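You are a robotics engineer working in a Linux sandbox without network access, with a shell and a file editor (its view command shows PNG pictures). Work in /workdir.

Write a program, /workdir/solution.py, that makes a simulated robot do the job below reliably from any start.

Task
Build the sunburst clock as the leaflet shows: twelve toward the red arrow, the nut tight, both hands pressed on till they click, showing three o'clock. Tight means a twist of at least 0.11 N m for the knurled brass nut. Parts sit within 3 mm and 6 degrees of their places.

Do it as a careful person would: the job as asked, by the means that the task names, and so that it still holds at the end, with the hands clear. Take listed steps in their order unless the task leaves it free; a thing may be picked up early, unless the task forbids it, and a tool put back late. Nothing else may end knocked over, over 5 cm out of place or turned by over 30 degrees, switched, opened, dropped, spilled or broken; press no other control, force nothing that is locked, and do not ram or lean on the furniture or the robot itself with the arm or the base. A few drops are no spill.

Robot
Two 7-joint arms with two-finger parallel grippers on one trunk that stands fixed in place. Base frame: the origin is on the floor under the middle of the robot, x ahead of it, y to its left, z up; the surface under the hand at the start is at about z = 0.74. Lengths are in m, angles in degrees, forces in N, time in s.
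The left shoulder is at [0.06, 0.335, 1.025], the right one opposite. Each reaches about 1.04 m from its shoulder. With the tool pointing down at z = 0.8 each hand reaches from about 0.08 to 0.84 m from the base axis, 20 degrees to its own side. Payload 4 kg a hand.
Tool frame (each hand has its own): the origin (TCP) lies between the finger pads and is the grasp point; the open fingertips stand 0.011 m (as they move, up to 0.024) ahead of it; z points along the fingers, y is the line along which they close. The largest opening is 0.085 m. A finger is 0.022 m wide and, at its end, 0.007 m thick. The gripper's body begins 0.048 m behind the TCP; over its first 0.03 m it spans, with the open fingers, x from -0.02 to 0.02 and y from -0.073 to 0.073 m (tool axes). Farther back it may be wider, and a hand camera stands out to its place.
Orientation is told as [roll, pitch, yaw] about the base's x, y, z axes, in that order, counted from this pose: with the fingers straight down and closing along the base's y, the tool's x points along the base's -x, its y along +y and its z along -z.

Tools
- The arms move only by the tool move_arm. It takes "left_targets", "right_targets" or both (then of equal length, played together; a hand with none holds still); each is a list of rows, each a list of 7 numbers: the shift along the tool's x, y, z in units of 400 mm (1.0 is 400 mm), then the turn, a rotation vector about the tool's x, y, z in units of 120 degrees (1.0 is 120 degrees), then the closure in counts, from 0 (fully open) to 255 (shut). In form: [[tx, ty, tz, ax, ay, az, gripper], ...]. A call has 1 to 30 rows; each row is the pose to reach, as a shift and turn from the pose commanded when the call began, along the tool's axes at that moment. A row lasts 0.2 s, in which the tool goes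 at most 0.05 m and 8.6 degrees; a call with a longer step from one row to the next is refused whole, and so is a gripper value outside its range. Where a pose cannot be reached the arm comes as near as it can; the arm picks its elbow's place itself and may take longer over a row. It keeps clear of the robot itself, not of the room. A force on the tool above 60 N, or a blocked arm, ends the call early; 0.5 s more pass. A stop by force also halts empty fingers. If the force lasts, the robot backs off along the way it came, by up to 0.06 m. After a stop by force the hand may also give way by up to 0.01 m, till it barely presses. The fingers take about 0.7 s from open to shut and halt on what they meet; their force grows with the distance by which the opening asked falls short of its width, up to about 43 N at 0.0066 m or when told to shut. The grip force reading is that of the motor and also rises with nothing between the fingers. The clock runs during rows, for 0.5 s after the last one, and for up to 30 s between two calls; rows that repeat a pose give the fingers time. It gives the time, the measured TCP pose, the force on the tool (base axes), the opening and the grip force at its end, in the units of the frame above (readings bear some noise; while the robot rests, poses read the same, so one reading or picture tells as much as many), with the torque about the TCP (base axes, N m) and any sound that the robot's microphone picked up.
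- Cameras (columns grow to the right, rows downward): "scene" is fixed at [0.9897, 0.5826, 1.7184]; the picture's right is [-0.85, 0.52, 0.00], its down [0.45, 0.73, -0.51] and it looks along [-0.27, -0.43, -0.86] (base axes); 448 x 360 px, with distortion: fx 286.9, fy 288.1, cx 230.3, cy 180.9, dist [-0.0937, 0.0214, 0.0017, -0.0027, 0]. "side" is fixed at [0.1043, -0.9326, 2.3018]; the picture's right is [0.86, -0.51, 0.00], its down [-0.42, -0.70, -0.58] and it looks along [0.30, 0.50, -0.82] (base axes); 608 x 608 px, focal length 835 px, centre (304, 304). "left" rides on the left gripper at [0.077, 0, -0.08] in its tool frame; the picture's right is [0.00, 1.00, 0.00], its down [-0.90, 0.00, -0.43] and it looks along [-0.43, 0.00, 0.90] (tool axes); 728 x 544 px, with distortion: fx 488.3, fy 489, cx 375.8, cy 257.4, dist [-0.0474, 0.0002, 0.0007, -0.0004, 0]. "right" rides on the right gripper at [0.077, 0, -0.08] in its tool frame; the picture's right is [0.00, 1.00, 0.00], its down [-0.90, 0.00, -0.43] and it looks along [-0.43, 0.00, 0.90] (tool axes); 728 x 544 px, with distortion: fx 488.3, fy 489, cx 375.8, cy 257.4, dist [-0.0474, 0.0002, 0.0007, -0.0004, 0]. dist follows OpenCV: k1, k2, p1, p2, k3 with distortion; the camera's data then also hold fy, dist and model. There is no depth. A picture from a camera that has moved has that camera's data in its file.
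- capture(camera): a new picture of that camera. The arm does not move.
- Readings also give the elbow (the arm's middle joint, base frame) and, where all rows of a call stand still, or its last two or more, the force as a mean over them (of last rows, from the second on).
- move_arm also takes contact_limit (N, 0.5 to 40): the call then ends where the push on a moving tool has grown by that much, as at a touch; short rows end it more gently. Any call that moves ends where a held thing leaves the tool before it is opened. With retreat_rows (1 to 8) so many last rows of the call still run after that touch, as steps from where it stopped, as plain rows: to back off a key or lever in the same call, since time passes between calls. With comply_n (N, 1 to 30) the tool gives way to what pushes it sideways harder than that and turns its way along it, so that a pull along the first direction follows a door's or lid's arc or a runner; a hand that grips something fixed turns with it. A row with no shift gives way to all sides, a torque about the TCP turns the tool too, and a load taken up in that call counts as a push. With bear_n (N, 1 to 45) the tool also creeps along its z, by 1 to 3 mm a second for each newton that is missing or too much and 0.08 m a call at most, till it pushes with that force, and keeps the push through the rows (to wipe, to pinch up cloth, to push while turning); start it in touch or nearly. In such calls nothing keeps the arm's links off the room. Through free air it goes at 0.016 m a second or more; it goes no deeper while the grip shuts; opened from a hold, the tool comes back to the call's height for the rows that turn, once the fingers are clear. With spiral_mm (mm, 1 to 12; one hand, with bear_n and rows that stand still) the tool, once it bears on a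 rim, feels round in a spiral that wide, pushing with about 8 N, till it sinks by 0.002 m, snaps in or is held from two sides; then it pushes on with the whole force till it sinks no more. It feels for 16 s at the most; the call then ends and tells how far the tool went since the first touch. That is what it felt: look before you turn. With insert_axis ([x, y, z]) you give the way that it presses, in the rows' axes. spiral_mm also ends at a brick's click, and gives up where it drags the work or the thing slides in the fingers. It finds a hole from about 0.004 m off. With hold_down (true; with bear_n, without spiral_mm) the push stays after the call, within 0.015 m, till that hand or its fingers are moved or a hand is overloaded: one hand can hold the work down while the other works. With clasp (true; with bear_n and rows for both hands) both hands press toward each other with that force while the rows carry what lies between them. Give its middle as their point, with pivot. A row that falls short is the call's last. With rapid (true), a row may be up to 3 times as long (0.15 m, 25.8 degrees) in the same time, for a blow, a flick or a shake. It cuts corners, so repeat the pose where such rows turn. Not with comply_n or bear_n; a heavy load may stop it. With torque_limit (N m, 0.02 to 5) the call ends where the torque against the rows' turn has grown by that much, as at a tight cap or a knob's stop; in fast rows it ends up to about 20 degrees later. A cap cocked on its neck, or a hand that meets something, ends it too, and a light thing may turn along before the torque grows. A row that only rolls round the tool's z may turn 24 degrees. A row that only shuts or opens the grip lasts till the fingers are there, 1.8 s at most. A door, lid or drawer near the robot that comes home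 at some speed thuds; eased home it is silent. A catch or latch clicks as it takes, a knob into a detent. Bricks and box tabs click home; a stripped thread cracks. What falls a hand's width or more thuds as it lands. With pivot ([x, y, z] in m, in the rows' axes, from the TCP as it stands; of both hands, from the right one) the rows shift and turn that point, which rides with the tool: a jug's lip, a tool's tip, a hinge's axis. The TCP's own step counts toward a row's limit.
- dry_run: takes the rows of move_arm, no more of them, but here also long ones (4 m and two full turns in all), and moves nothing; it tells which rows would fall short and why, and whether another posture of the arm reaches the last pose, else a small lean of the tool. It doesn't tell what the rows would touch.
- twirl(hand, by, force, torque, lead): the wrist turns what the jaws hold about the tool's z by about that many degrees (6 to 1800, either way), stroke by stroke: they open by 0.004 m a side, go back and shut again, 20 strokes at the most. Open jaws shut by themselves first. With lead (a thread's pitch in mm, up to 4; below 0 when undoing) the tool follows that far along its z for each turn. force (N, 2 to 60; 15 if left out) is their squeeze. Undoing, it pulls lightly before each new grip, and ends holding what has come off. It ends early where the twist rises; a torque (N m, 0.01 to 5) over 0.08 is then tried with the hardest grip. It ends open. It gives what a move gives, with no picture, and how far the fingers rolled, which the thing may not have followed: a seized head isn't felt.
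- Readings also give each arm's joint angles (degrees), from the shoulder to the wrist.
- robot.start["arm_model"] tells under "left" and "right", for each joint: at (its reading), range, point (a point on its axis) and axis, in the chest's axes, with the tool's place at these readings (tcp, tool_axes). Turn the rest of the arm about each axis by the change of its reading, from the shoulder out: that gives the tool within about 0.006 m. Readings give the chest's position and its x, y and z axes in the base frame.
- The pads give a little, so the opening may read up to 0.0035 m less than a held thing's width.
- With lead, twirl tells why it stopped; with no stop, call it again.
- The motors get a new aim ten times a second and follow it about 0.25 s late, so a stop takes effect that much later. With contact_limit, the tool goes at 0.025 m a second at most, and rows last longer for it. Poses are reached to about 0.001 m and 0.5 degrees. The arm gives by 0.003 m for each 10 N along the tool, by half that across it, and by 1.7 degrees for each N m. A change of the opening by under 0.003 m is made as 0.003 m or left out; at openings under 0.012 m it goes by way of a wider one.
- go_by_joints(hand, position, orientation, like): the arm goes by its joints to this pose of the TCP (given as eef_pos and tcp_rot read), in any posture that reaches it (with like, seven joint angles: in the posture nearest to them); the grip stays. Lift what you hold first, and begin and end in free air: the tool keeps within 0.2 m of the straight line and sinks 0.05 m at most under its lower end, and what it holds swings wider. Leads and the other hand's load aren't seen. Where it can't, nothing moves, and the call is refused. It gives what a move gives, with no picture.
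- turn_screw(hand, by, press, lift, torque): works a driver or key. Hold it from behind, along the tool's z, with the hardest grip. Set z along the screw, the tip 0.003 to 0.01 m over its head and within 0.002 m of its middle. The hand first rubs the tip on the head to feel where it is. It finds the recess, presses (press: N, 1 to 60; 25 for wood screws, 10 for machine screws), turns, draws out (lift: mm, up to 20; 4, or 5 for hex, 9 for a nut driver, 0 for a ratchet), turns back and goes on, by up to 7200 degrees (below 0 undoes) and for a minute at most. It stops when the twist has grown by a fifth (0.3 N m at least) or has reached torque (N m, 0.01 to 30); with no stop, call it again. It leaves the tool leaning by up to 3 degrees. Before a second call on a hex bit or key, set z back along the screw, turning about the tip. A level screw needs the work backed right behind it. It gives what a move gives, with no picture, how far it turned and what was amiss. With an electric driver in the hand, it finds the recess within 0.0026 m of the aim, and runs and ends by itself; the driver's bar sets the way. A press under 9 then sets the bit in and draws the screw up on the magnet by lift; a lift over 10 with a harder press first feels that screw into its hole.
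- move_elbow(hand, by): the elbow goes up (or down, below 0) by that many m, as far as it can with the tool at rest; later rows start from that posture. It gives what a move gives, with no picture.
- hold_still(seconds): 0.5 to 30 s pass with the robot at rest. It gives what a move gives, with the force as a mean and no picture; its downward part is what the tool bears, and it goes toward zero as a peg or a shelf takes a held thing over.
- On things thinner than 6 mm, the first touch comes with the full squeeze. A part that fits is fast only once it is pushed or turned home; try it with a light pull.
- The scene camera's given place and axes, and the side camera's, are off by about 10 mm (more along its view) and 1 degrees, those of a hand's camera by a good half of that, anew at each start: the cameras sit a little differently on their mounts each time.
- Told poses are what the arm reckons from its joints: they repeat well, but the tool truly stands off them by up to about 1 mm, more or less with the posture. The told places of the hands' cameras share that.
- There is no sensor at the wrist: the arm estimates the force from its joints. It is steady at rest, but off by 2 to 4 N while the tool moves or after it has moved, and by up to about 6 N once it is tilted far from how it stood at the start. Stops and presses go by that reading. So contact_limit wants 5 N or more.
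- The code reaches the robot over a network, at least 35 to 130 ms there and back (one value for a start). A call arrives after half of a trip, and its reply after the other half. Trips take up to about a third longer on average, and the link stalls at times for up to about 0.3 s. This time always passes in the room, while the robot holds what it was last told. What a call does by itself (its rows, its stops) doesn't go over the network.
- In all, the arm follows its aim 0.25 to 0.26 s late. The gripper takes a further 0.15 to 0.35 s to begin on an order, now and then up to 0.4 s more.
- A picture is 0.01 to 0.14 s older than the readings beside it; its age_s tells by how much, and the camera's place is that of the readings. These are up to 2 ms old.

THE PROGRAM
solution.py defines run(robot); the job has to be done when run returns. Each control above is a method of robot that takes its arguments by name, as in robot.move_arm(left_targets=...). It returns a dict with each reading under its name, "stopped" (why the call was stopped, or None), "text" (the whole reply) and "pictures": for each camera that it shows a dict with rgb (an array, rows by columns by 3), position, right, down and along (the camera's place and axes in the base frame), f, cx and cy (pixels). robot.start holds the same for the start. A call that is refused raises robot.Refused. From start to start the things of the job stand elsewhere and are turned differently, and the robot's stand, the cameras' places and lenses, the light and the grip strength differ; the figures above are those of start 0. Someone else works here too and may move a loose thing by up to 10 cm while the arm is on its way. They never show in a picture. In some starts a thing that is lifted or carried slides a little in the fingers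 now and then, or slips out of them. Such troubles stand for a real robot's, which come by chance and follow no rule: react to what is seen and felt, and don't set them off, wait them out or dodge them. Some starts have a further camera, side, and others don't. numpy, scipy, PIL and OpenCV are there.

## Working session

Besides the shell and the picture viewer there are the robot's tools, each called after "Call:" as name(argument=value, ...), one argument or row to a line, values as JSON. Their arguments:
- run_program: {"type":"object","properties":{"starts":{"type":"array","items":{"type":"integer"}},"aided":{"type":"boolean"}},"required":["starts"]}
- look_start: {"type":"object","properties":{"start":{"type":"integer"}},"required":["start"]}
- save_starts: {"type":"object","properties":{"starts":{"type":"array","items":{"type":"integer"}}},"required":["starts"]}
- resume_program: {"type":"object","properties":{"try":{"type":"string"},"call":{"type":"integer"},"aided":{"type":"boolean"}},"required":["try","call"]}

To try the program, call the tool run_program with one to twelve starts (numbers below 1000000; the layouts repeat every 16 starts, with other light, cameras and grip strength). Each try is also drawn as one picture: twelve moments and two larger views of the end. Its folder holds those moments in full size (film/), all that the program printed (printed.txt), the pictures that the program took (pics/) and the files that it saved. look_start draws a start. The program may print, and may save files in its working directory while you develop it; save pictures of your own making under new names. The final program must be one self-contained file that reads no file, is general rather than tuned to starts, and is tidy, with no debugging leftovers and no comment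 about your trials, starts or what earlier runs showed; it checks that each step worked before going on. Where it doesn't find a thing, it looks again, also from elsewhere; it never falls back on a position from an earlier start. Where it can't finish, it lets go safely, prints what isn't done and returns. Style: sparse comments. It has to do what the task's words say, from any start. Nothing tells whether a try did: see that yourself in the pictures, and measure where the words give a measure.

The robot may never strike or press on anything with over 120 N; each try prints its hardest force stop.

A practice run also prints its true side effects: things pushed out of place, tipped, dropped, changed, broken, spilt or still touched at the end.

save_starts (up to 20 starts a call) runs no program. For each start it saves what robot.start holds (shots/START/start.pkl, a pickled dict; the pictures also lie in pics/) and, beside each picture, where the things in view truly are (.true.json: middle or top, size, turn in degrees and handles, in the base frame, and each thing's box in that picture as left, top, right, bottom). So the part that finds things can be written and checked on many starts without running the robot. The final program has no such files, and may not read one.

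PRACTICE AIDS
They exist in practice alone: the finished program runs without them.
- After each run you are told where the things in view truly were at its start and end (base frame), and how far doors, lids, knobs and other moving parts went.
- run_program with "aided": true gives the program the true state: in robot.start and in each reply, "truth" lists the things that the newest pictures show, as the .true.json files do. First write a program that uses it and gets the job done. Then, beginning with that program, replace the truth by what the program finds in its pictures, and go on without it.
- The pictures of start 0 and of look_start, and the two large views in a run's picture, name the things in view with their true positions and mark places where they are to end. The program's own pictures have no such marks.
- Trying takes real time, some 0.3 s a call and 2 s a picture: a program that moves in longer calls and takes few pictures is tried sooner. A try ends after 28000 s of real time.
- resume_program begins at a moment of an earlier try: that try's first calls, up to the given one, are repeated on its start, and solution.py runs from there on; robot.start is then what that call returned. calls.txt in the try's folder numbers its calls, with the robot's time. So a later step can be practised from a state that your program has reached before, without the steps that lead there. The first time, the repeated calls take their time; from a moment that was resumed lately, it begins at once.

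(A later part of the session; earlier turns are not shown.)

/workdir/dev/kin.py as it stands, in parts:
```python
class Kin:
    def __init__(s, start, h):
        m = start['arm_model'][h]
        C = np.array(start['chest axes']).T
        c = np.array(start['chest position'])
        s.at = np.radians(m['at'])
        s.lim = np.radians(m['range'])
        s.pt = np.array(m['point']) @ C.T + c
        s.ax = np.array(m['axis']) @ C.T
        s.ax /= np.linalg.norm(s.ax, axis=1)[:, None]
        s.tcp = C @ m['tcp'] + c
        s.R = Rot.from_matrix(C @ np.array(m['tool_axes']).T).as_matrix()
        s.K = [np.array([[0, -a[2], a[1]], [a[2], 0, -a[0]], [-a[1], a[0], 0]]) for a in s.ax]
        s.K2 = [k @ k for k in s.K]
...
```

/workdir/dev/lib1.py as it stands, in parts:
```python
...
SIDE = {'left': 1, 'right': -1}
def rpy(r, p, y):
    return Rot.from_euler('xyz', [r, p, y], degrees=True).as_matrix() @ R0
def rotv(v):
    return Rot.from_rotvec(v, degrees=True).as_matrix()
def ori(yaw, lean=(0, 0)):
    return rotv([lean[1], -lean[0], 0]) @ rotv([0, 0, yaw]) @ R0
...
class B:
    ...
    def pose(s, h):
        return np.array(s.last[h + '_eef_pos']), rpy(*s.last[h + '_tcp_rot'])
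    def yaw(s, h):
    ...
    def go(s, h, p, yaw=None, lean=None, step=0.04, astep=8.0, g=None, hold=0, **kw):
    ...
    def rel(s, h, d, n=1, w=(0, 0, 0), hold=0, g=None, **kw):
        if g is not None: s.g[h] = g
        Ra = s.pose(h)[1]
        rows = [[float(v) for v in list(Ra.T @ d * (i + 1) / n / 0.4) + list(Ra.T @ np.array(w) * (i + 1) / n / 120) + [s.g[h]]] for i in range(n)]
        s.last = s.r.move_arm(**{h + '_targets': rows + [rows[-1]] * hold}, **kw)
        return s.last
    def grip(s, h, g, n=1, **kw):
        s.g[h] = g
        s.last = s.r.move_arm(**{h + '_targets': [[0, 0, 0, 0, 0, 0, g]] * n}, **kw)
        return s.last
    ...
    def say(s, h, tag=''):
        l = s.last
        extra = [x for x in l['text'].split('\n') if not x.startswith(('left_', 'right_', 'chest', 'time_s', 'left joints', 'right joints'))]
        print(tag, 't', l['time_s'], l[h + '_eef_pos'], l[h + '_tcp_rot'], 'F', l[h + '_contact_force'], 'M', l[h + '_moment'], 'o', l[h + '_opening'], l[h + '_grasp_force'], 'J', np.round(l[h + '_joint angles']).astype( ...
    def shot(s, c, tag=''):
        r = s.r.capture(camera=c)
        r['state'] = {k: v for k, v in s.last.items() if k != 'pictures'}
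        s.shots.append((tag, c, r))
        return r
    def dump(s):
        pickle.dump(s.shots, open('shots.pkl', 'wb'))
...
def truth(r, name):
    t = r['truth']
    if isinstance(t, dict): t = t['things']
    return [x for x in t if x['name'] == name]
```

```bash
cd /workdir; ls runs; cat runs/005_start0/printed.txt
```

```text
002_start9
003_start0
004_start0
005_start0
005_start3
[0.695 0.    0.778]
view left 0 (0, 0) err [-0.5  -0.1   0.27] after [-1.    0.6   0.37] [ 0.  -0.2  0. ] [ 19  60 -30  43  26  82 141]
view left 60 (0, 0) err [ 0.35   -0.7819  0.37  ] after [ 0.35   -0.5819  0.57  ] [ 0.22 -0.01 -0.2 ] [ 23  61 -20  37  17  84  86]
view left 120 (0, 0) err [ 0.15    0.2181 -0.73  ] after [-0.05    0.3181 -0.23  ] [-0.09 -0.05  0.2 ] [ 25  63 -10  32   9  86  29]
view left 180 (0, 0) err [-0.2  -0.4  -0.43] after [ 0.   -0.1  -0.43] [-0.3 -0.   0.1] [ 26  62  -1  32   1  86 -27]
view left 240 (0, 0) err [-0.35    0.5819  0.07  ] after [-0.35    0.5819  0.17  ] [ 0.09 -0.05 -0.3 ] [ 29  60   9  38  -7  83 -83]
view left 300 (0, 0) err [ 0.35   -0.6181  0.87  ] after [ 0.35   -0.4181  0.47  ] [0.21 0.24 0.3 ] [  33   58   19   42  -16   82 -140]
view left 300 (5, 0) err [-0.1358  0.0775 -0.1002] after [ 0.4642 -0.4225 -0.3002] [-0.14 -0.16 -0.1 ] [  34   64   20   36  -16   77 -143]
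view left 180 (15, 0) err [-0.2071  0.5     0.4042] after [-0.2071  0.4     0.0042] [ 0.1  -0.3   0.13] [ 32  54   0  61  10  53 -37]
view left 180 (25, 0) err [-0.8031  0.5    -0.1806] after [-0.5031  0.4     0.0194] [-0.   0.3  0.1] [ 38  45   6  73  14  42 -44]
view left 180 (25, 0) err [0.1072 0.1    0.206 ] after [ 0.3072  0.1    -0.194 ] [-0.09  0.2  -0.04] [ 37  40   4  62  13  58 -39]
view left 90 (30, 0) err [ 0.73   -0.8    -0.5626] after [ 0.73   -0.6    -0.0626] [-0.  -0.3 -0.2] [35 44 -9 82 43 38 20]
view left 0 (20, 0) err [-0.1773  0.6    -0.1844] after [ 0.3227  0.1    -0.2844] [0.09 0.3  0.03] [ 18  50 -36  72  49  57 116]
view left 0 (40, 0) err [0.2588 0.4    0.821 ] after [-0.0412  0.3     0.621 ] [-0.08 -0.1   0.14] [ 49  41   4 104  78  26  63]
view left 45 (28, 28) err [ 0.1448 -0.4552 -0.2793] after [-0.2552 -0.3552 -0.5793] [ 0.07 -0.07 -0.1 ] [52 62 -2 54 43 76 67]
iter [-0.1 -0.2 -0.3] [-0.2, 0.0, -0.1]
iter [ 0.1 -0.1 -0.5] [-0.2, 0.0, -0.1]
iter [-0.2 -0.2  0.3] [0.2, -0.3, 0.4]
iter [ 0.  -0.1 -0. ] [0.1, 0.4, -0.1]
small [0.3, 0, 0] [ 0.6  0.6 -0.1] [0.1, 0.4, -0.1] [-76.6   1.4  80.9]
small [0.3, 0, 0] [ 0.6  0.6 -0. ] [0.1, 0.4, -0.1] [-76.6   1.4  80.9]
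small [0.3, 0, 0] [ 1.3 -0.2  0.1] [0.1, 0.4, -0.1] [-75.8   0.7  80.7]
small [-0.3, 0, 0] [ 1.3 -0.1  0.2] [0.1, 0.4, -0.1] [-75.8   0.8  80.8]
small [-0.3, 0, 0] [0.5 0.6 0.2] [0.1, 0.4, -0.1] [-76.5   1.4  80.8]
small [0, 0.3, 0] [0.5 0.5 0.2] [0.1, 0.4, -0.1] [-76.5   1.3  80.8]
small [0, 0.3, 0] [0.5 0.5 0.1] [0.1, 0.4, -0.1] [-76.5   1.3  80.7]
small [0, -0.3, 0] [0.5 0.5 0.2] [0.1, 0.4, -0.1] [-76.5   1.3  80.8]
small [0, 0, 0.3] [0.5 0.5 0.1] [0.1, 0.4, -0.1] [-76.5   1.3  80.7]
small [0, 0, 0.3] [0.5 0.5 0.1] [0.1, 0.4, -0.1] [-76.5   1.3  80.8]
view right 0 (0, 0) err [ 0.   -0.2  -0.73] after [ 0.1  -0.5  -0.43] [-0.  -0.1 -0.1] [ 15  63 -45  42  39  85 136]
view right -60 (0, 0) err [-0.55    0.4819 -0.13  ] after [-0.55    0.3819 -0.03  ] [0.07 0.27 0.3 ] [ 19  64 -37  36  33  86  80]
view right -120 (0, 0) err [ 0.65    0.9819 -0.83  ] after [ 0.55    1.0819 -0.33  ] [-0.04  0.14 -0.  ] [ 22  65 -27  30  24  88  25]
view right -180 (0, 0) err [-0.5   0.2  -0.73] after [-0.5   0.3  -0.53] [ 0.2 -0.2 -0.2] [ 22  64 -20  32  18  86 -33]
view right -240 (0, 0) err [ 0.15   -0.3819  0.47  ] after [-0.05   -0.4819  0.17  ] [-0.32  0.16  0.2 ] [ 24  61 -10  36   9  84 -89]
view right -300 (0, 0) err [ 0.55   -0.2819  0.27  ] after [ 0.55   -0.1819 -0.03  ] [-0.05 -0.09 -0.1 ] [  26   57   -1   42    1   80 -147]
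view right -300 (5, 0) err [-0.5358  0.5225 -0.1002] after [-0.3358  0.2225  0.2998] [ 0.19 -0.07 -0.09] [  29   64    1   35    2   76 -149]
view right -180 (15, 0) err [ 0.1929 -0.1     0.3042] after [-0.0071  0.      0.0042] [-0.1   0.3  -0.03] [ 24  55 -18  59  28  57 -46]
view right -180 (25, 0) err [-0.5031  0.2     0.2194] after [-0.3031 -0.     -0.0806] [ 0.18 -0.4   0.29] [ 28  46 -14  74  36  45 -57]
view right -180 (25, 0) err [-0.2928 -0.6     0.506 ] after [-0.0928 -0.4     0.106 ] [-0.09  0.3  -0.14] [ 27  41 -17  62  30  62 -49]
view right -90 (30, 0) err [ 0.83    0.3    -1.0626] after [ 1.03    0.4    -0.1626] [ 0.1 -0.2 -0. ] [ 25  46 -25  81  58  45  11]
view right 0 (20, 0) err [-0.6773 -0.1    -0.7844] after [-0.5773  0.1    -0.3844] [-0.19 -0.    0.03] [ 13  54 -47  72  59  62 111]
view right 0 (40, 0) err [ 0.0588 -0.2     0.621 ] after [ 0.2588 -0.2     0.621 ] [ 0.08  0.1  -0.04] [ 35  42 -17 104  87  38  60]
view right -45 (28, -28) err [-0.1552  0.4552 -1.0793] after [ 0.1448  0.1552 -0.3793] [-0.24  0.09  0.21] [ 47  63 -15  54  54  80  63]
iter [-0.4  1.   0.5] [-0.1, 0.1, -0.1]
iter [ 0.7 -0.8 -0.1] [-0.1, 0.1, -0.1]
iter [-0.3 -0.1 -0.4] [-0.2, 0.1, -0.1]
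iter [0.  0.2 0.5] [0.3, -0.2, -0.1]
small [0.3, 0, 0] [0.1 0.2 0.3] [0.3, -0.2, -0.1] [-78.2   0.4  80.1]
small [0.3, 0, 0] [0.1 0.2 0.4] [0.3, -0.2, -0.1] [-78.2   0.4  80.2]
small [0.3, 0, 0] [0.1 0.2 0.4] [0.3, -0.2, -0.1] [-78.2   0.4  80.2]
small [-0.3, 0, 0] [0.1 0.2 0.4] [0.3, -0.2, -0.1] [-78.2   0.4  80.2]
small [-0.3, 0, 0] [0.1 0.2 0.4] [0.3, -0.2, -0.1] [-78.2   0.4  80.1]
small [0, 0.3, 0] [0.1 0.2 0.4] [0.3, -0.2, -0.1] [-78.2   0.4  80.2]
small [0, 0.3, 0] [0.1 0.2 0.4] [0.3, -0.2, -0.1] [-78.2   0.4  80.2]
small [0, -0.3, 0] [0.1 0.2 0.4] [0.3, -0.2, -0.1] [-78.2   0.4  80.1]
small [0, 0, 0.3] [0.1 0.2 0.4] [0.3, -0.2, -0.1] [-78.2   0.4  80.2]
small [0, 0, 0.3] [0.1 0.2 0.4] [0.3, -0.2, -0.1] [-78.2   0.4  80.2]
```

```bash
cd /workdir; cat > dev/vis0.py <<'EOF'
from scipy.optimize import least_squares
from scipy.ndimage import gaussian_filter1d
class View:
    def __init__(s, pic, fix=np.zeros(6)):
        s.rgb = np.ascontiguousarray(pic['rgb'])
        s.img = s.rgb.astype(np.float32)
        s.f = np.array([pic['f'], pic.get('fy', pic['f'])])
        s.c = np.array([pic['cx'], pic['cy']])
        s.k = np.array(pic.get('dist', np.zeros(5)), float)
        s.R_told = Rot.from_matrix(np.array([pic['right'], pic['down'], pic['along']]).T).as_matrix()
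        s.p_told = np.array(pic['position'], float)
        s.mount(fix)
    def mount(s, fix):
        s.R = s.R_told @ rotv(fix[3:])
        s.p = s.p_told + s.R_told @ fix[:3] / 1000
    def lens(s, q):
        x, y = q[..., 0], q[..., 1]
        r2 = np.minimum(x * x + y * y, 2.0)
        k1, k2, p1, p2, k3 = s.k
        g = 1 + r2 * (k1 + r2 * (k2 + r2 * k3))
        return np.stack([x * g + 2 * p1 * x * y + p2 * (r2 + 2 * x * x), y * g + p1 * (r2 + 2 * y * y) + 2 * p2 * x * y], -1)
    def pix(s, P):
        C = (np.asarray(P) - s.p) @ s.R
        return s.lens(C[..., :2] / np.maximum(C[..., 2:], 1e-3)) * s.f + s.c
    def ray(s, uv):
        d = (np.asarray(uv, float) - s.c) / s.f
        q = d.copy()
        for _ in range(8):
            q += d - s.lens(q)
        return np.concatenate([q, np.ones_like(q[..., :1])], -1) @ s.R.T
    def on(s, uv, z):
        d = s.ray(uv)
        return s.p + d * ((z - s.p[2]) / d[..., 2:])
    def at(s, uv):
        uv = np.asarray(uv, np.float32)
        m = uv.reshape(-1, uv.shape[-2], 2)
        return cv2.remap(s.img, m, None, cv2.INTER_LINEAR, borderMode=cv2.BORDER_REPLICATE).reshape(uv.shape[:-1] + (3,))
    def inside(s, uv, m=3):
        return (uv[..., 0] > m) & (uv[..., 1] > m) & (uv[..., 0] < s.rgb.shape[1] - 1 - m) & (uv[..., 1] < s.rgb.shape[0] - 1 - m)
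    def edges(s, uv, n, w, pol=None):
        t = np.arange(-w - 2, w + 2.01, 0.5)
        tg = np.stack([-n[:, 1], n[:, 0]], -1)
        base = uv[:, None] + t[None, :, None] * n[:, None]
        prof = sum(s.at(base + k * tg[:, None]) for k in (-1.5, -0.5, 0.5, 1.5)) / 4
        d = gaussian_filter1d(prof, 1.6, axis=1, order=1, mode='nearest') * 2
        sc = np.linalg.norm(d, axis=2) if pol is None else (d @ pol if np.ndim(pol) == 1 else np.einsum('ijk,ik->ij', d, pol))
        i = np.argmax(sc[:, 4:-4], 1) + 4
        r = np.arange(len(i))
        a, b, c = sc[r, i - 1], sc[r, i], sc[r, i + 1]
        ok = (b >= a) & (b >= c) & s.inside(uv)
        off = t[i] + 0.25 * (a - c) / np.minimum(a - 2 * b + c, -1e-6)
        return uv + np.where(ok, off, 0)[:, None] * n, np.where(ok, b, 0)
def normals(v, P, N):
    """image points and image normals for 3D curve points P with 3D tangents N[0] and outward directions N[1]"""
    uv = v.pix(P)
    t = v.pix(P + 1e-4 * N[0]) - uv
    o = v.pix(P + 1e-4 * N[1]) - uv
    n = np.stack([-t[:, 1], t[:, 0]], -1)
    n /= np.maximum(np.linalg.norm(n, axis=1), 1e-9)[:, None]
    return uv, n * np.where((n * o).sum(1) < 0, -1, 1)[:, None]
def ring(n):
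    a = np.arange(n) * 2 * np.pi / n
    o = np.stack([np.cos(a), np.sin(a), 0 * a], -1)
    return o, np.stack([-np.sin(a), np.cos(a), 0 * a], -1)
EOF
cat dev/lib1.py dev/vis0.py > dev/base.py
cat > /tmp/t.py <<'EOF'
import sys; sys.path.insert(0,'dev')
from base import *
def hubpts(v,c,r,w):
    o,t=ring(180)
    P=c+r*o
    uv,n=normals(v,P,(t,o))
    e,s=v.edges(uv,n,w,np.array([-1,-0.2,0.6]))
    ins=v.at((e-4*n)[None])[0]; out=v.at((e+4*n)[None])[0]
    ok=(s>6)&(((v.p-P)*o).sum(1)<-0.003)&(out[:,2]>out[:,0]+8)&(out.sum(1)>240)&(ins[:,0]>ins[:,2])
    return o[ok],e[ok],n[ok]
res={}
for run in ('005_start0','005_start3'):
  sh=pickle.load(open(f'runs/{run}/shots.pkl','rb'))
  for h in ('left','right'):
    S=[r for tag,c,r in sh if c==h and tag=='ring']
    V=[View(r['pictures'][h]) for r in S]
    x=np.array([0,0,0,0,0,0,695,0,783,70.])
    for w in (30,15,6,3,3):
        for v in V: v.mount(x[:6])
        E=[hubpts(v,x[6:9]/1000,x[9]/1000,w) for v in V]
        def f(x):
            out=[]
            for v,(o,e,n) in zip(V,E):
                v.mount(x[:6]); out.append(((v.pix((x[6:9]+x[9]*o)/1000)-e)*n).sum(1))
            return np.concatenate(out+[[(x[9]-70)*100]])
        r=least_squares(f,x,loss='soft_l1',f_scale=1); x=r.x
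    print(run,h,x,'rms',np.sqrt(np.mean(r.fun**2)))
    res[run,h]=x
    for v,rr in zip(V,S):
        v.mount(x[:6]); c=x[6:9].copy()
        for w in (6,3):
            o,e,n=hubpts(v,c/1000,.07,w)
            r=least_squares(lambda c:((v.pix((c+70*o)/1000)-e)*n).sum(1),c,loss='soft_l1',f_scale=0.3); c=r.x
        st=rr['state']; pm,Rm=np.array(st[h+'_eef_pos']),rpy(*st[h+'_tcp_rot'])
        print('   ',(c-x[6:9]).round(2),len(o),np.median(abs(r.fun)).round(2),((v.p_told-pm-Rm@[0.077,0,-0.08])*1000).round(1))
pickle.dump(res,open('/tmp/ba.pkl','wb'))
EOF
python3 /tmp/t.py
```

```text
005_start0 left [  0.0866   2.4034  -3.6626  -0.371    0.6192   0.3632 694.4876   0.8461 778.1741  70.    ] rms 0.24044245890736543
    [-0.04  0.09  0.14] 117 0.06 [-0.5  1.   0.3]
    [-0.13  0.02 -0.02] 113 0.05 [-0.8  1.   0.1]
    [-0.02  0.13 -0.09] 135 0.05 [-0.8  1.1  0.1]
    [ 0.13 -0.1   0.  ] 149 0.05 [-0.7  0.7  0. ]
    [ 0.1  -0.15 -0.01] 125 0.1 [-0.7  0.5 -0.1]
    [-0.18  0.07 -0.12] 114 0.09 [-1.1  0.9 -0.1]
    [-0.06 -0.02 -0.06] 145 0.1 [-0.9  0.6  0.1]
    [ 0.04  0.01 -0.03] 178 0.05 [-0.7  0.9  0. ]
    [-0.09  0.    0.04] 178 0.06 [-0.7  0.8 -0.1]
    [0.1  0.16 0.07] 178 0.05 [-0.6  0.8  0.1]
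    [-0.29 -0.21  0.21] 90 0.05 [-1.   0.9  0.2]
    [ 0.14 -0.09  0.16] 115 0.08 [-0.6  0.9  0.1]
    [-0.22 -0.07  0.  ] 103 0.14 [-0.9  0.7  0.1]
    [-3.   -1.33  1.13] 65 0.05 [-0.7  0.8  0.1]
005_start0 right [  1.5495  -2.8652   4.1467  -0.0778   0.0088  -0.159  693.8355  -0.0813 778.0428  70.0069] rms 0.32988150320755216
    [-0.14 -0.05  0.22] 122 0.07 [-1.3  0.2 -0.2]
    [-0.02  0.1   0.25] 121 0.05 [-0.9  0.2 -0.2]
    [ 0.11 -0.05  0.11] 152 0.06 [-1.3 -0.   0.1]
    [-0.22 -0.07 -0.15] 144 0.05 [-1.6 -0.3 -0.1]
    [-0.2  -0.13  0.06] 111 0.06 [-1.5 -0.   0. ]
    [-0.13  0.05  0.13] 96 0.07 [-1.6  0.3  0. ]
    [-0.02 -0.03  0.14] 121 0.1 [-1.3  0.3 -0.1]
    [ 0.08  0.19 -0.06] 180 0.07 [-1.3  0.1 -0. ]
    [ 0.12 -0.14 -0.05] 175 0.05 [-1.3  0.1 -0.2]
    [0.13 0.21 0.46] 174 0.05 [-1.4  0.2  0.2]
    [-0.32 -0.01 -0.19] 116 0.05 [-1.7 -0.1  0.1]
    [-0.23  0.06  0.15] 106 0.06 [-1.3  0.3  0.1]
    [ 0.04 -0.17  0.08] 103 0.07 [-1.4  0.1  0. ]
    [-0.22 -0.07 -0.17] 80 0.05 [-1.3  0.2  0. ]
005_start3 left [  2.9915   3.9198   1.7427  -0.2191  -0.1696  -0.0709 694.1986  -0.0985 778.0633  70.0054] rms 0.30495058341601544
    [-0.09 -0.03  0.24] 123 0.06 [-0.8  0.8  0.1]
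    [0.06 0.07 0.09] 132 0.06 [-0.7  0.9 -0. ]
    [-0.25 -0.05 -0.06] 145 0.06 [-0.8  0.7 -0.1]
    [0.02 0.15 0.18] 147 0.06 [-0.9  0.9  0.3]
    [ 0.02 -0.06  0.15] 128 0.05 [-1.   0.3  0. ]
    [-0.    0.19 -0.01] 116 0.06 [-1.   0.6 -0.1]
    [0.06 0.04 0.01] 152 0.09 [-0.5  0.5  0.2]
    [0.01 0.12 0.01] 179 0.05 [-0.9  0.8  0. ]
    [-0.05 -0.07 -0.1 ] 179 0.07 [-0.8  0.5 -0.2]
    [0.07 0.   0.12] 179 0.05 [-0.7  0.7  0.1]
    [ 0.13 -0.12 -0.16] 120 0.05 [-0.7  0.8 -0. ]
    [-0.04 -0.23  0.09] 116 0.08 [-0.6  0.3  0.1]
    [ 0.24 -0.1   0.03] 104 0.06 [-0.7  0.5  0.3]
    [ 0.21  0.05 -0.33] 95 0.07 [-0.9  0.7  0. ]
005_start3 right [-10.4764   0.4802 -13.8385  -0.0073   0.4407   0.126  693.9053  -0.6254 778.1867  70.0048] rms 0.22204728071152183
    [ 0.09 -0.03  0.03] 120 0.04 [-1.2  0.2  0. ]
    [ 0.07  0.   -0.07] 128 0.06 [-1.  -0.2 -0.4]
    [-0.04  0.06  0.06] 156 0.07 [-1.4  0.  -0.2]
    [-0.05 -0.09  0.15] 171 0.07 [-1.4 -0.   0. ]
    [0.02 0.02 0.14] 125 0.05 [-1.1 -0.2  0. ]
    [ 0.14 -0.12  0.08] 106 0.05 [-1.  -0.1  0.1]
    [-0.1  -0.   -0.03] 141 0.08 [-1.2 -0.1  0. ]
    [ 0.04  0.08 -0.21] 176 0.07 [-1.5  0.3 -0.3]
    [ 0.01 -0.06  0.2 ] 179 0.05 [-1.3 -0.1 -0.2]
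    [ 0.11 -0.1   0.57] 179 0.05 [-1.3  0.   0. ]
    [-0.19  0.02 -0.02] 114 0.05 [-1.3 -0.3  0. ]
    [0.06 0.07 0.07] 114 0.05 [-1.1  0.   0.1]
    [-0.05  0.11 -0.07] 103 0.08 [-1.2 -0.  -0.1]
    [0.09 0.01 0.02] 103 0.06 [-0.9 -0.3  0. ]
```

```bash
cd /workdir; cat > /tmp/t.py <<'EOF'
import sys; sys.path.insert(0,'dev')
from base import *
res=pickle.load(open('/tmp/ba.pkl','rb'))
A=[]
rows=[]
for (run,h),x in res.items():
    sh=pickle.load(open(f'runs/{run}/shots.pkl','rb'))
    for tag,c,r in sh:
        if c==h:
            v=View(r['pictures'][h]); A.append(Rot.from_matrix(rpy(*r['state'][h+'_tcp_rot']).T@v.R_told).as_euler('zyx',degrees=True))
print(np.mean(A,0),np.std(A,0))
a=np.radians(-np.mean(A,0)[1])
RN=np.array([[0,1,0],[-np.cos(a),0,-np.sin(a)],[-np.sin(a),0,np.cos(a)]]).T
for (run,h),x in res.items():
    sh=pickle.load(open(f'runs/{run}/shots.pkl','rb'))
    F=[r for tag,c,r in sh if c==h and tag=='finger']
    print([r['state'][h+'_opening'] for r in F])
    r=F[0]; v=View(r['pictures'][h]); v.R_told=RN; v.p_told=np.array([.077,0,-.08]); v.mount(x[:6])
    o=r['state'][h+'_opening']
    row=[]
    for sg in (-1,1):
        X,Z=np.meshgrid(np.arange(-15,15,0.1),np.arange(-30,15,0.1))
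        P=np.stack([X,X*0+sg*o*500,Z],-1)/1000
        im=v.at(v.pix(P))
        Y,Z=np.meshgrid(np.arange(-3,17,0.1),np.arange(-30,15,0.1))
        P=np.stack([Y*0+11,sg*(o*500+Y),Z],-1)/1000
        im2=v.at(v.pix(P))
        im=(255*(np.hstack([im,im2])/255)**0.6).astype(np.uint8).copy()
        for k in (40,260,330): im[::6,k]=(255,0,0)
        im[410,::6]=(255,0,0)
        row.append(im)
    rows.append(np.hstack(row))
cv2.imwrite('v/a.png',np.vstack([np.hstack(rows[:2]),np.hstack(rows[2:])])[:,:,::-1])
EOF
python3 /tmp/t.py
```

```text
[ 90.0337 -25.4914  -0.006 ] [0.0611 0.0414 0.0478]
[0.0852, 0.0653, 0.0451, 0.0252, 0.0132, 0.0048]
[0.0852, 0.0653, 0.0451, 0.0252, 0.0132, 0.0043]
[0.0851, 0.0651, 0.0451, 0.0252, 0.0133, 0.0048]
[0.0851, 0.0651, 0.0451, 0.0252, 0.0133, 0.0044]
```

View /workdir/v/a.png

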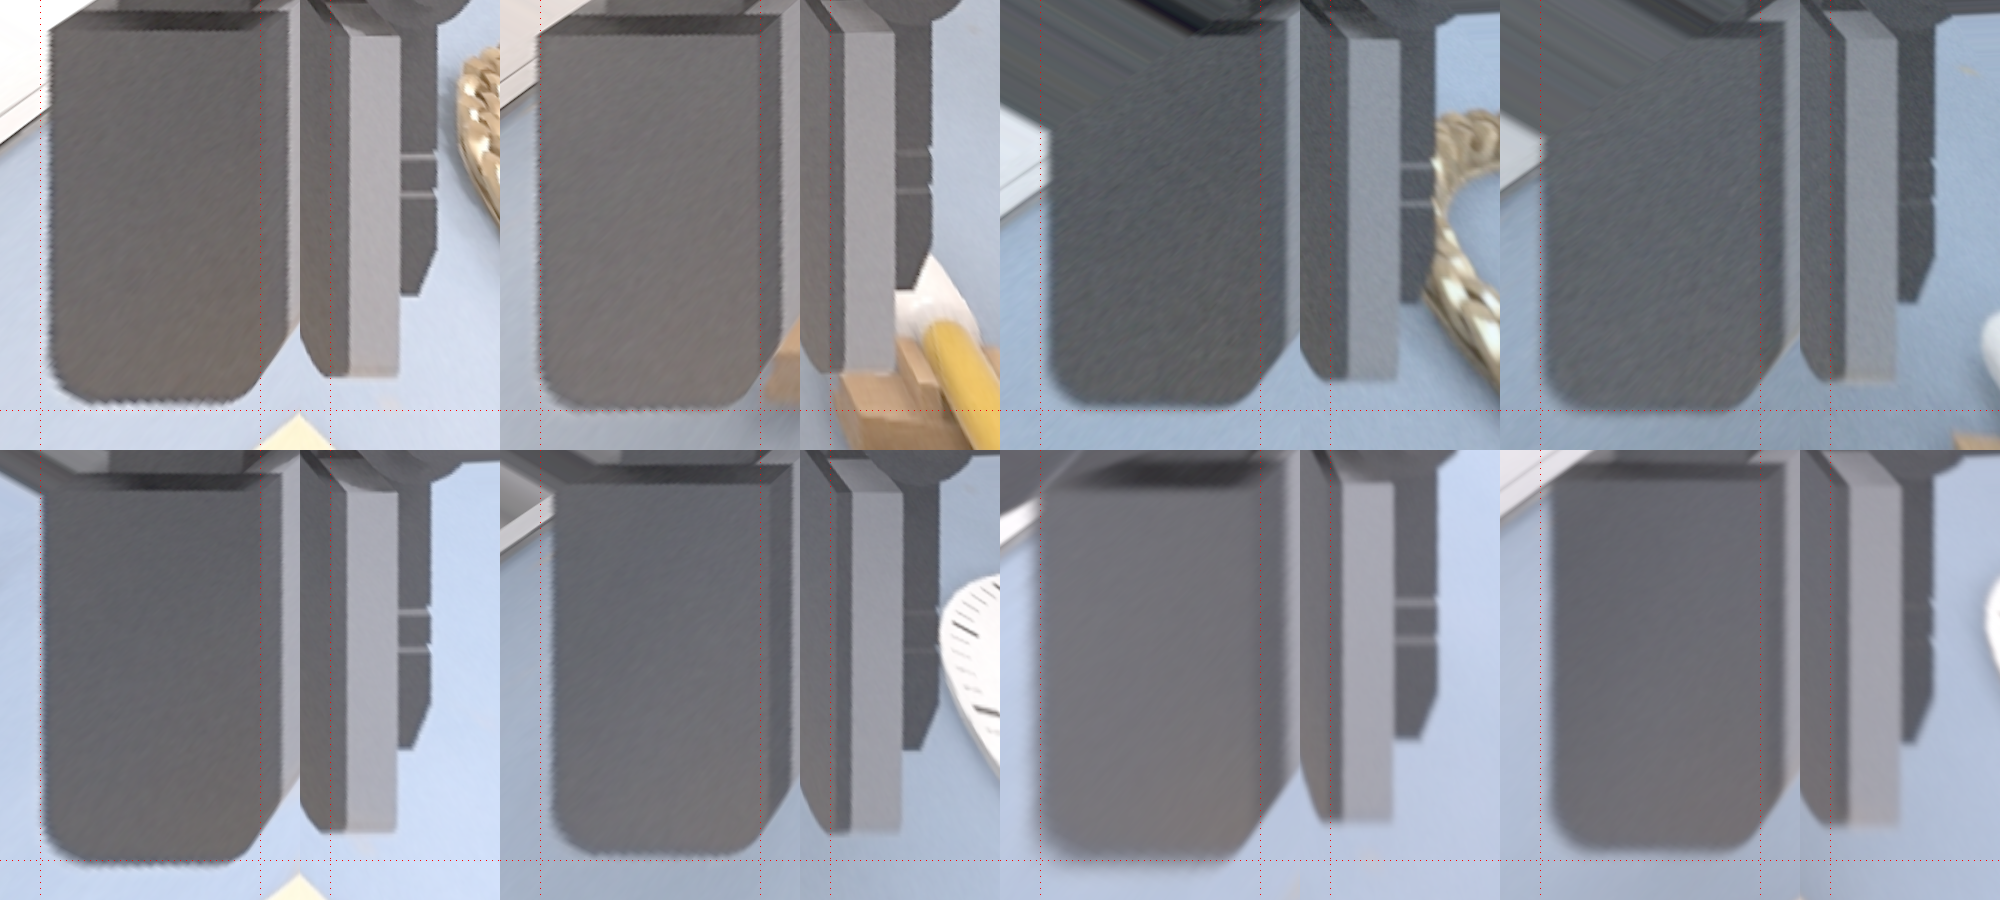

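```bash
cd /workdir; cat > /tmp/t.py <<'EOF'
import sys; sys.path.insert(0,'dev')
from base import *
res=pickle.load(open('/tmp/ba.pkl','rb'))
x=res['005_start0','left']; c=x[6:9]
sh=pickle.load(open('runs/004_start0/shots.pkl','rb'))
V=[View(r['pictures']['left'],x[:6]) for t,h,r in sh if h=='left']
def grid(im,u0,v0,sc,step=5):
    im=np.clip(im,0,255).astype(np.uint8).copy()
    for u in np.arange(np.ceil(u0/step)*step,u0+im.shape[1]/sc,step):
        im[::8,int((u-u0)*sc)]=(255,0,0); cv2.putText(im,'%d'%u,(int((u-u0)*sc),12),0,0.4,(255,255,255),1)
    for w in np.arange(np.floor(v0/step)*step,v0-im.shape[0]/sc,-step):
        im[int((v0-w)*sc),::8]=(255,0,0); cv2.putText(im,'%d'%w,(0,int((v0-w)*sc)),0,0.4,(255,255,255),1)
    return im
sc=16
out=[]
Y,Z=np.meshgrid(np.arange(-12,12,1/sc),np.arange(42,-6,-1/sc))
for v in (V[5],V[6]):
    out.append(grid(v.at(v.pix((c+np.stack([Y*0,Y,Z],-1))/1000)),-12,42,sc))
Y,Z=np.meshgrid(np.arange(-16,16,1/sc),np.arange(4,-44,-1/sc))
v=V[6]
out.append(grid(v.at(v.pix((c+np.stack([-np.sqrt(4900-Y*Y),Y,Z],-1))/1000)),-16,4,sc))
cv2.imwrite('v/a.png',np.hstack(out)[:,:,::-1])
print([v.p-c/1000 for v in (V[5],V[6])])
EOF
python3 /tmp/t.py
```

```text
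[array([-0.1311, -0.0008,  0.0995]), array([-0.2203,  0.0005,  0.0676])]
```

View /workdir/v/a.png

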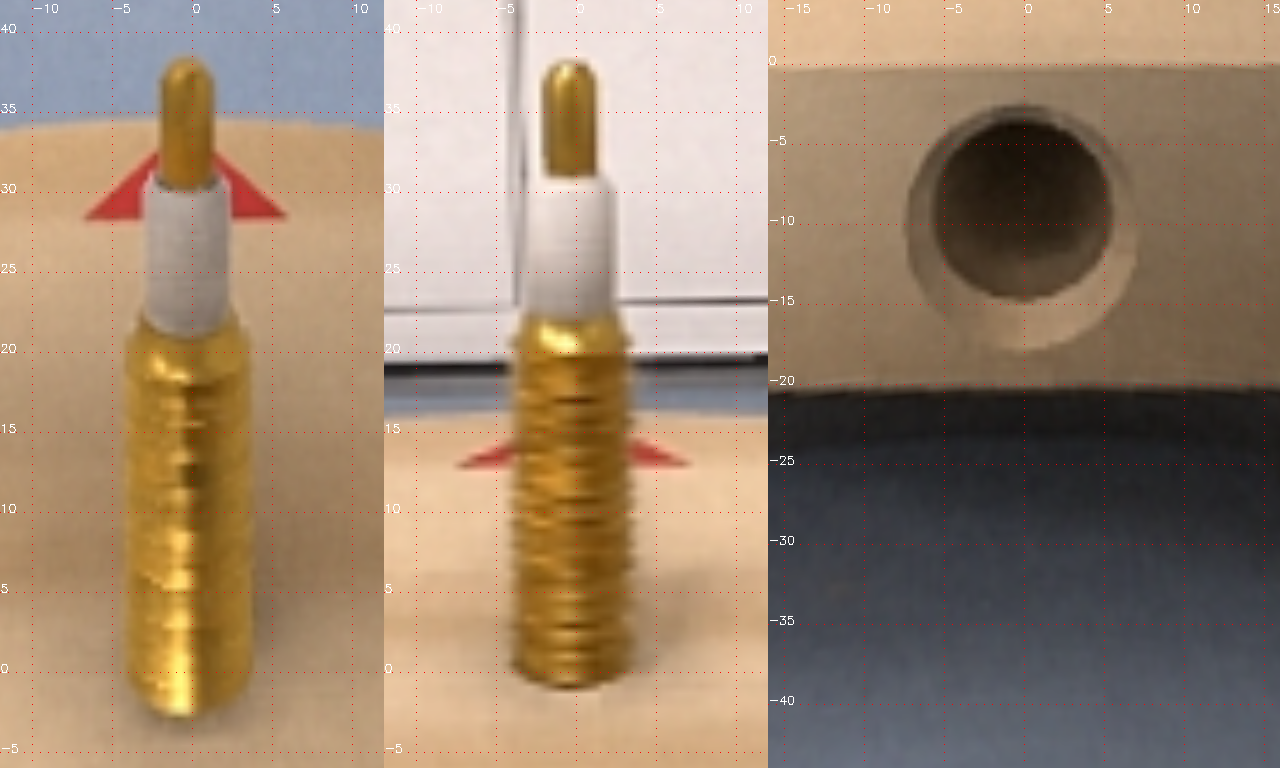

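```bash
cd /workdir
cat >> dev/vis0.py <<'EOF'
def grid(im,u0,v0,sc,step=5):
    im=np.clip(im,0,255).astype(np.uint8).copy()
    for u in np.arange(np.ceil(u0/step)*step,u0+im.shape[1]/sc,step):
        im[::8,int((u-u0)*sc)]=(255,0,0); cv2.putText(im,'%d'%u,(int((u-u0)*sc),12),0,0.4,(255,255,255),1)
    for w in np.arange(np.floor(v0/step)*step,v0-im.shape[0]/sc+1e-6,-step):
        im[int((v0-w)*sc),::8]=(255,0,0); cv2.putText(im,'%d'%w,(0,int((v0-w)*sc)),0,0.4,(255,255,255),1)
    return im
def top(v,c,ang,z,u0,u1,w,sc,step=5):
    U,W=np.meshgrid(np.arange(u0*sc,u1*sc)/sc,np.arange(w*sc,-w*sc,-1)/sc)
    a=np.radians(ang)
    P=np.stack([c[0]+U*np.cos(a)-W*np.sin(a),c[1]+U*np.sin(a)+W*np.cos(a),U*0+z],-1)/1000
    return grid(v.at(v.pix(P)),u0,w,sc,step)
EOF
cat dev/lib1.py dev/vis0.py > dev/base.py
cat > /tmp/t.py <<'EOF'
import sys; sys.path.insert(0,'dev')
from base import *
res=pickle.load(open('/tmp/ba.pkl','rb'))
sh=pickle.load(open('runs/004_start0/shots.pkl','rb'))
L=[View(r['pictures']['left'],res['005_start0','left'][:6]) for t,h,r in sh if h=='left']
R=[View(r['pictures']['right'],res['005_start0','right'][:6]) for t,h,r in sh if h=='right']
a=top(L[10],(708.4,274),6,757.5,-65,65,15,10)
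b=top(R[6],(597,-279),16,757.5,-65,65,15,10)
c=np.hstack([top(R[0],(517,-319),-92,740.8,-30,35,13,10),top(R[2],(574,-32),111,740.8,-33,32,13,10)])
d=np.hstack([top(R[0],(517,-319),-92,748,-30,5,13,10),top(R[2],(574,-32),111,748,-35,0,13,10),top(L[9],(506.4,168.8),0,748,-15,15,13,10),top(L[8],(870.4,425.8),-41,753,-30,30,26,5)])
e=np.hstack([top(L[8],(870.4,425.8),-41,743,-80,80,80,4,10),top(R[4],(795,-217),0,746,-80,85,80,4,10)])
cv2.imwrite('v/a.png',np.vstack([a,b,c,d,e])[:,:,::-1])
EOF
python3 /tmp/t.py
```

```text
(no output)
```

View /workdir/v/a.png

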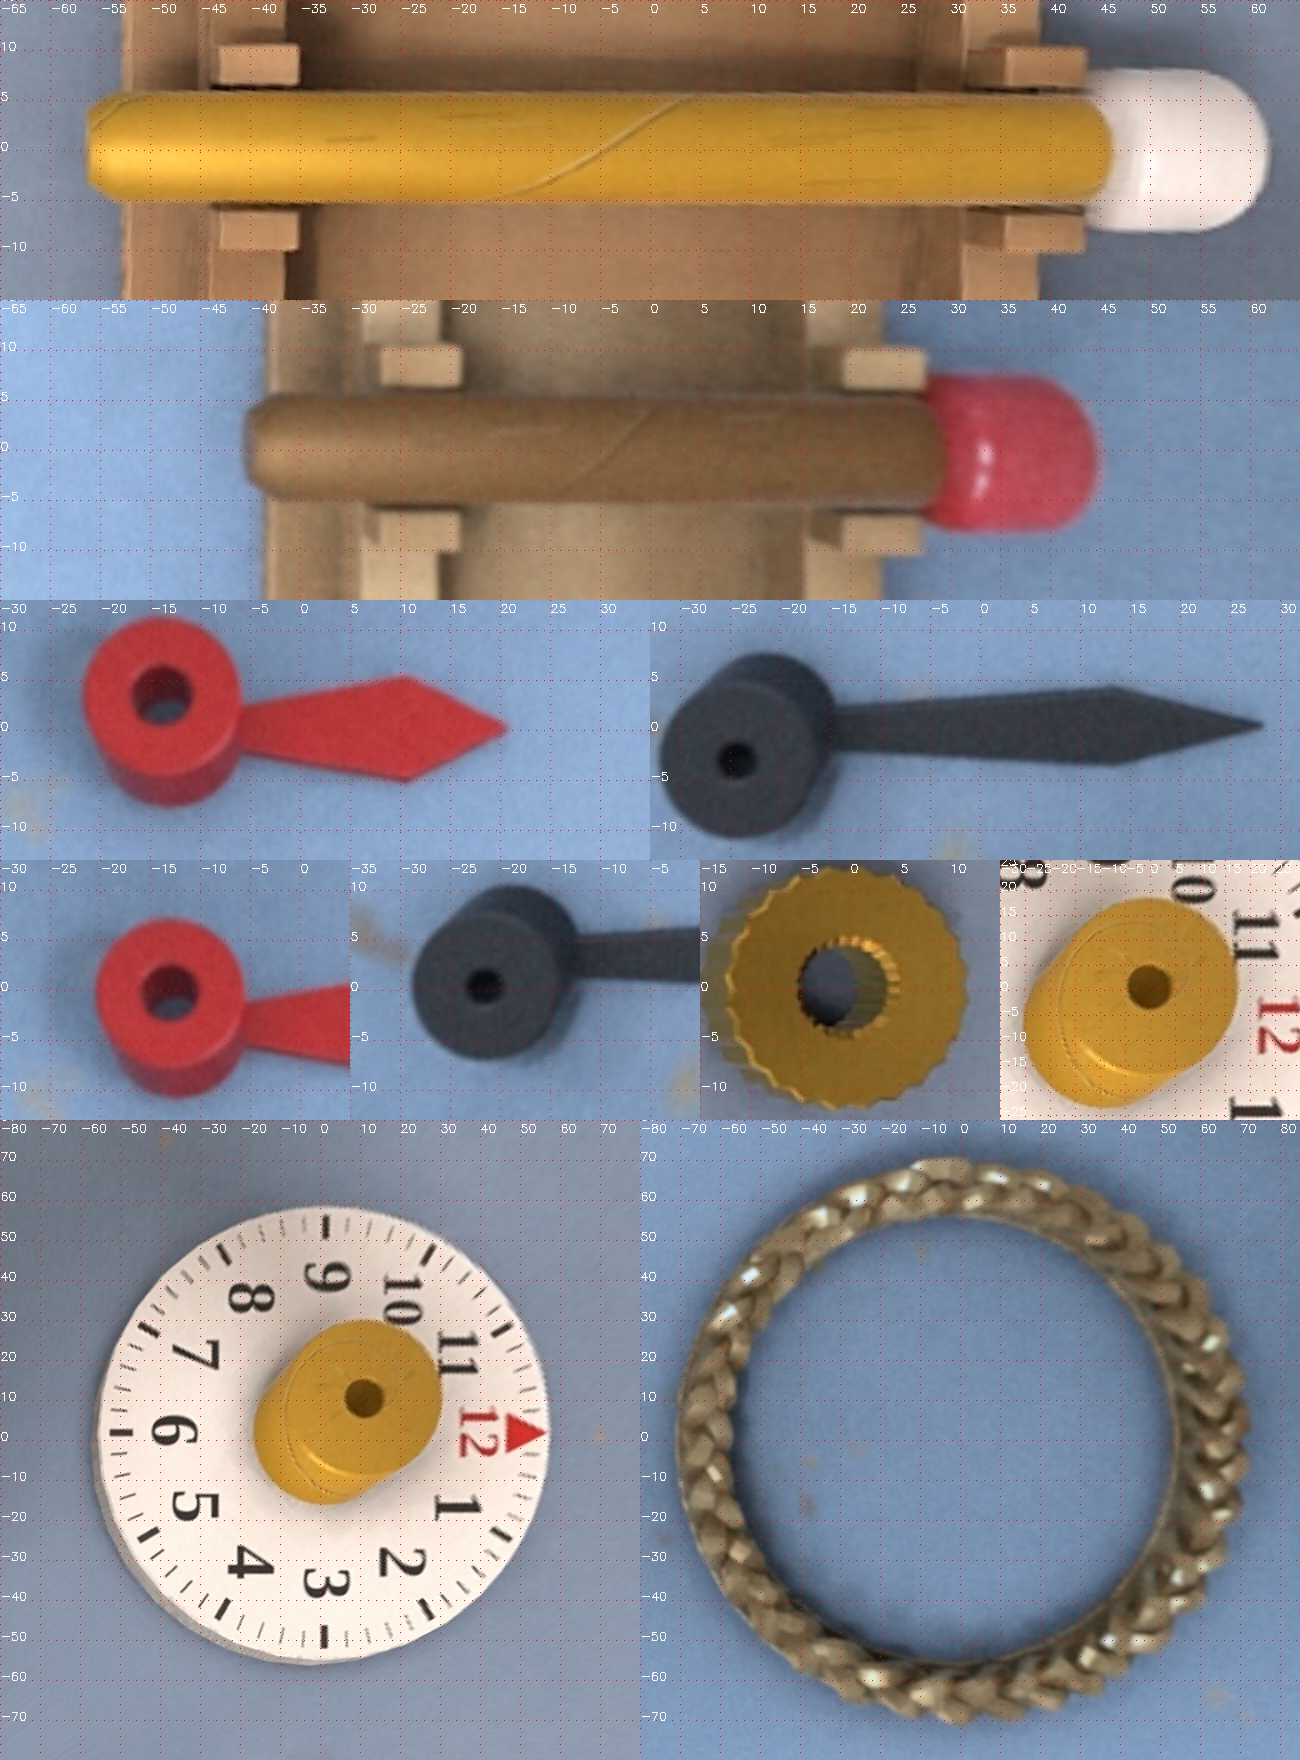

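```bash
cd /workdir
cat > dev/exp_common.py <<'EOF'
def dirv(a):
    return np.array([np.cos(np.radians(a)), np.sin(np.radians(a)), 0])
def cnt(o):
    return int(np.clip((0.0852 - o) / 0.0852 * 255, 0, 255))
def tipz(o):
    return 0.024 - (0.057 - np.sqrt(0.057 ** 2 - (o / 2 - 0.0063) ** 2))
def fine(b, h, p, yaw, lean, tol=0.0005):
    for i in range(5):
        b.go(h, p, yaw, lean, hold=2)
        if np.linalg.norm(b.pose(h)[0] - p) < tol: break
def T(b, name):
    return truth(b.r.capture(camera='side'), name) or truth(b.r.capture(camera='scene'), name)
UP = np.array([0, 0, 1.0])
EOF
cat dev/lib1.py dev/exp_common.py > solution.py; cat >> solution.py <<'EOF'

def ray(b, h, t, hub, th, L, u, lean, off=(0, 0), steps=False):
    s = SIDE[h]
    c = np.array(t['centre']); c[2] = 0.7575
    a = t['yaw'] + 90
    g = c + u * dirv(a)
    yaw = s * 180 + a
    p = g - ori(yaw)[:, 2] * 0.017
    b.go(h, p + 0.07 * UP, yaw, (0, 0), g=cnt(0.032))
    fine(b, h, p, yaw, (0, 0))
    b.grip(h, 255); b.say(h, 'grip')
    b.shot(h)
    b.go(h, p + 0.08 * UP)
    b.shot(h)
    yaw = s * 180 + th
    R = ori(yaw, lean)
    d = dirv(th)
    g = np.array([hub[0], hub[1], 0.768 + off[1]]) + d * (0.07 + L / 2 + u + 0.004) + dirv(th + 90) * off[0]
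    p = g - R[:, 2] * 0.017
    b.go(h, p + 0.09 * UP, yaw, lean)
    fine(b, h, p, yaw, lean); b.say(h, 'pre')
    b.shot(h)
    if steps:
        for i in range(19):
            b.rel(h, -d * 0.002, hold=2)
            F = np.array(b.last[h + '_contact_force'])
            print(i, round((p - b.pose(h)[0]) @ d * 1000 - 4, 1), F, b.last['stopped'] or '', b.last.get('sound', ''))
            if F @ d > 35: break
    else:
        b.rel(h, -d * 0.04, n=10, contact_limit=35)
        print('depth', round((p - b.pose(h)[0]) @ d * 1000 - 4, 1))
    b.say(h, 'in')
    b.shot(h)
    b.rel(h, d * 0.003)
    b.grip(h, cnt(0.03))
    b.rel(h, UP * 0.08, n=3)
    b.shot(h)

def run(robot):
    b = B(robot)
    hub = np.array(truth(robot.start, 'clock hub')[0]['centre'])
    b.go('right', [0.45, -0.4, 1.0])
    rays = sorted(truth(robot.start, 'long gold ray'), key=lambda t: t['centre'][1])
    ray(b, 'left', rays[0], hub, 90, 0.113, 0.01, (0, 0), steps=True)
    ray(b, 'left', rays[1], hub, -90, 0.113, 0.01, (18, 0))
    b.dump()
EOF
```

```text
(no output)
```

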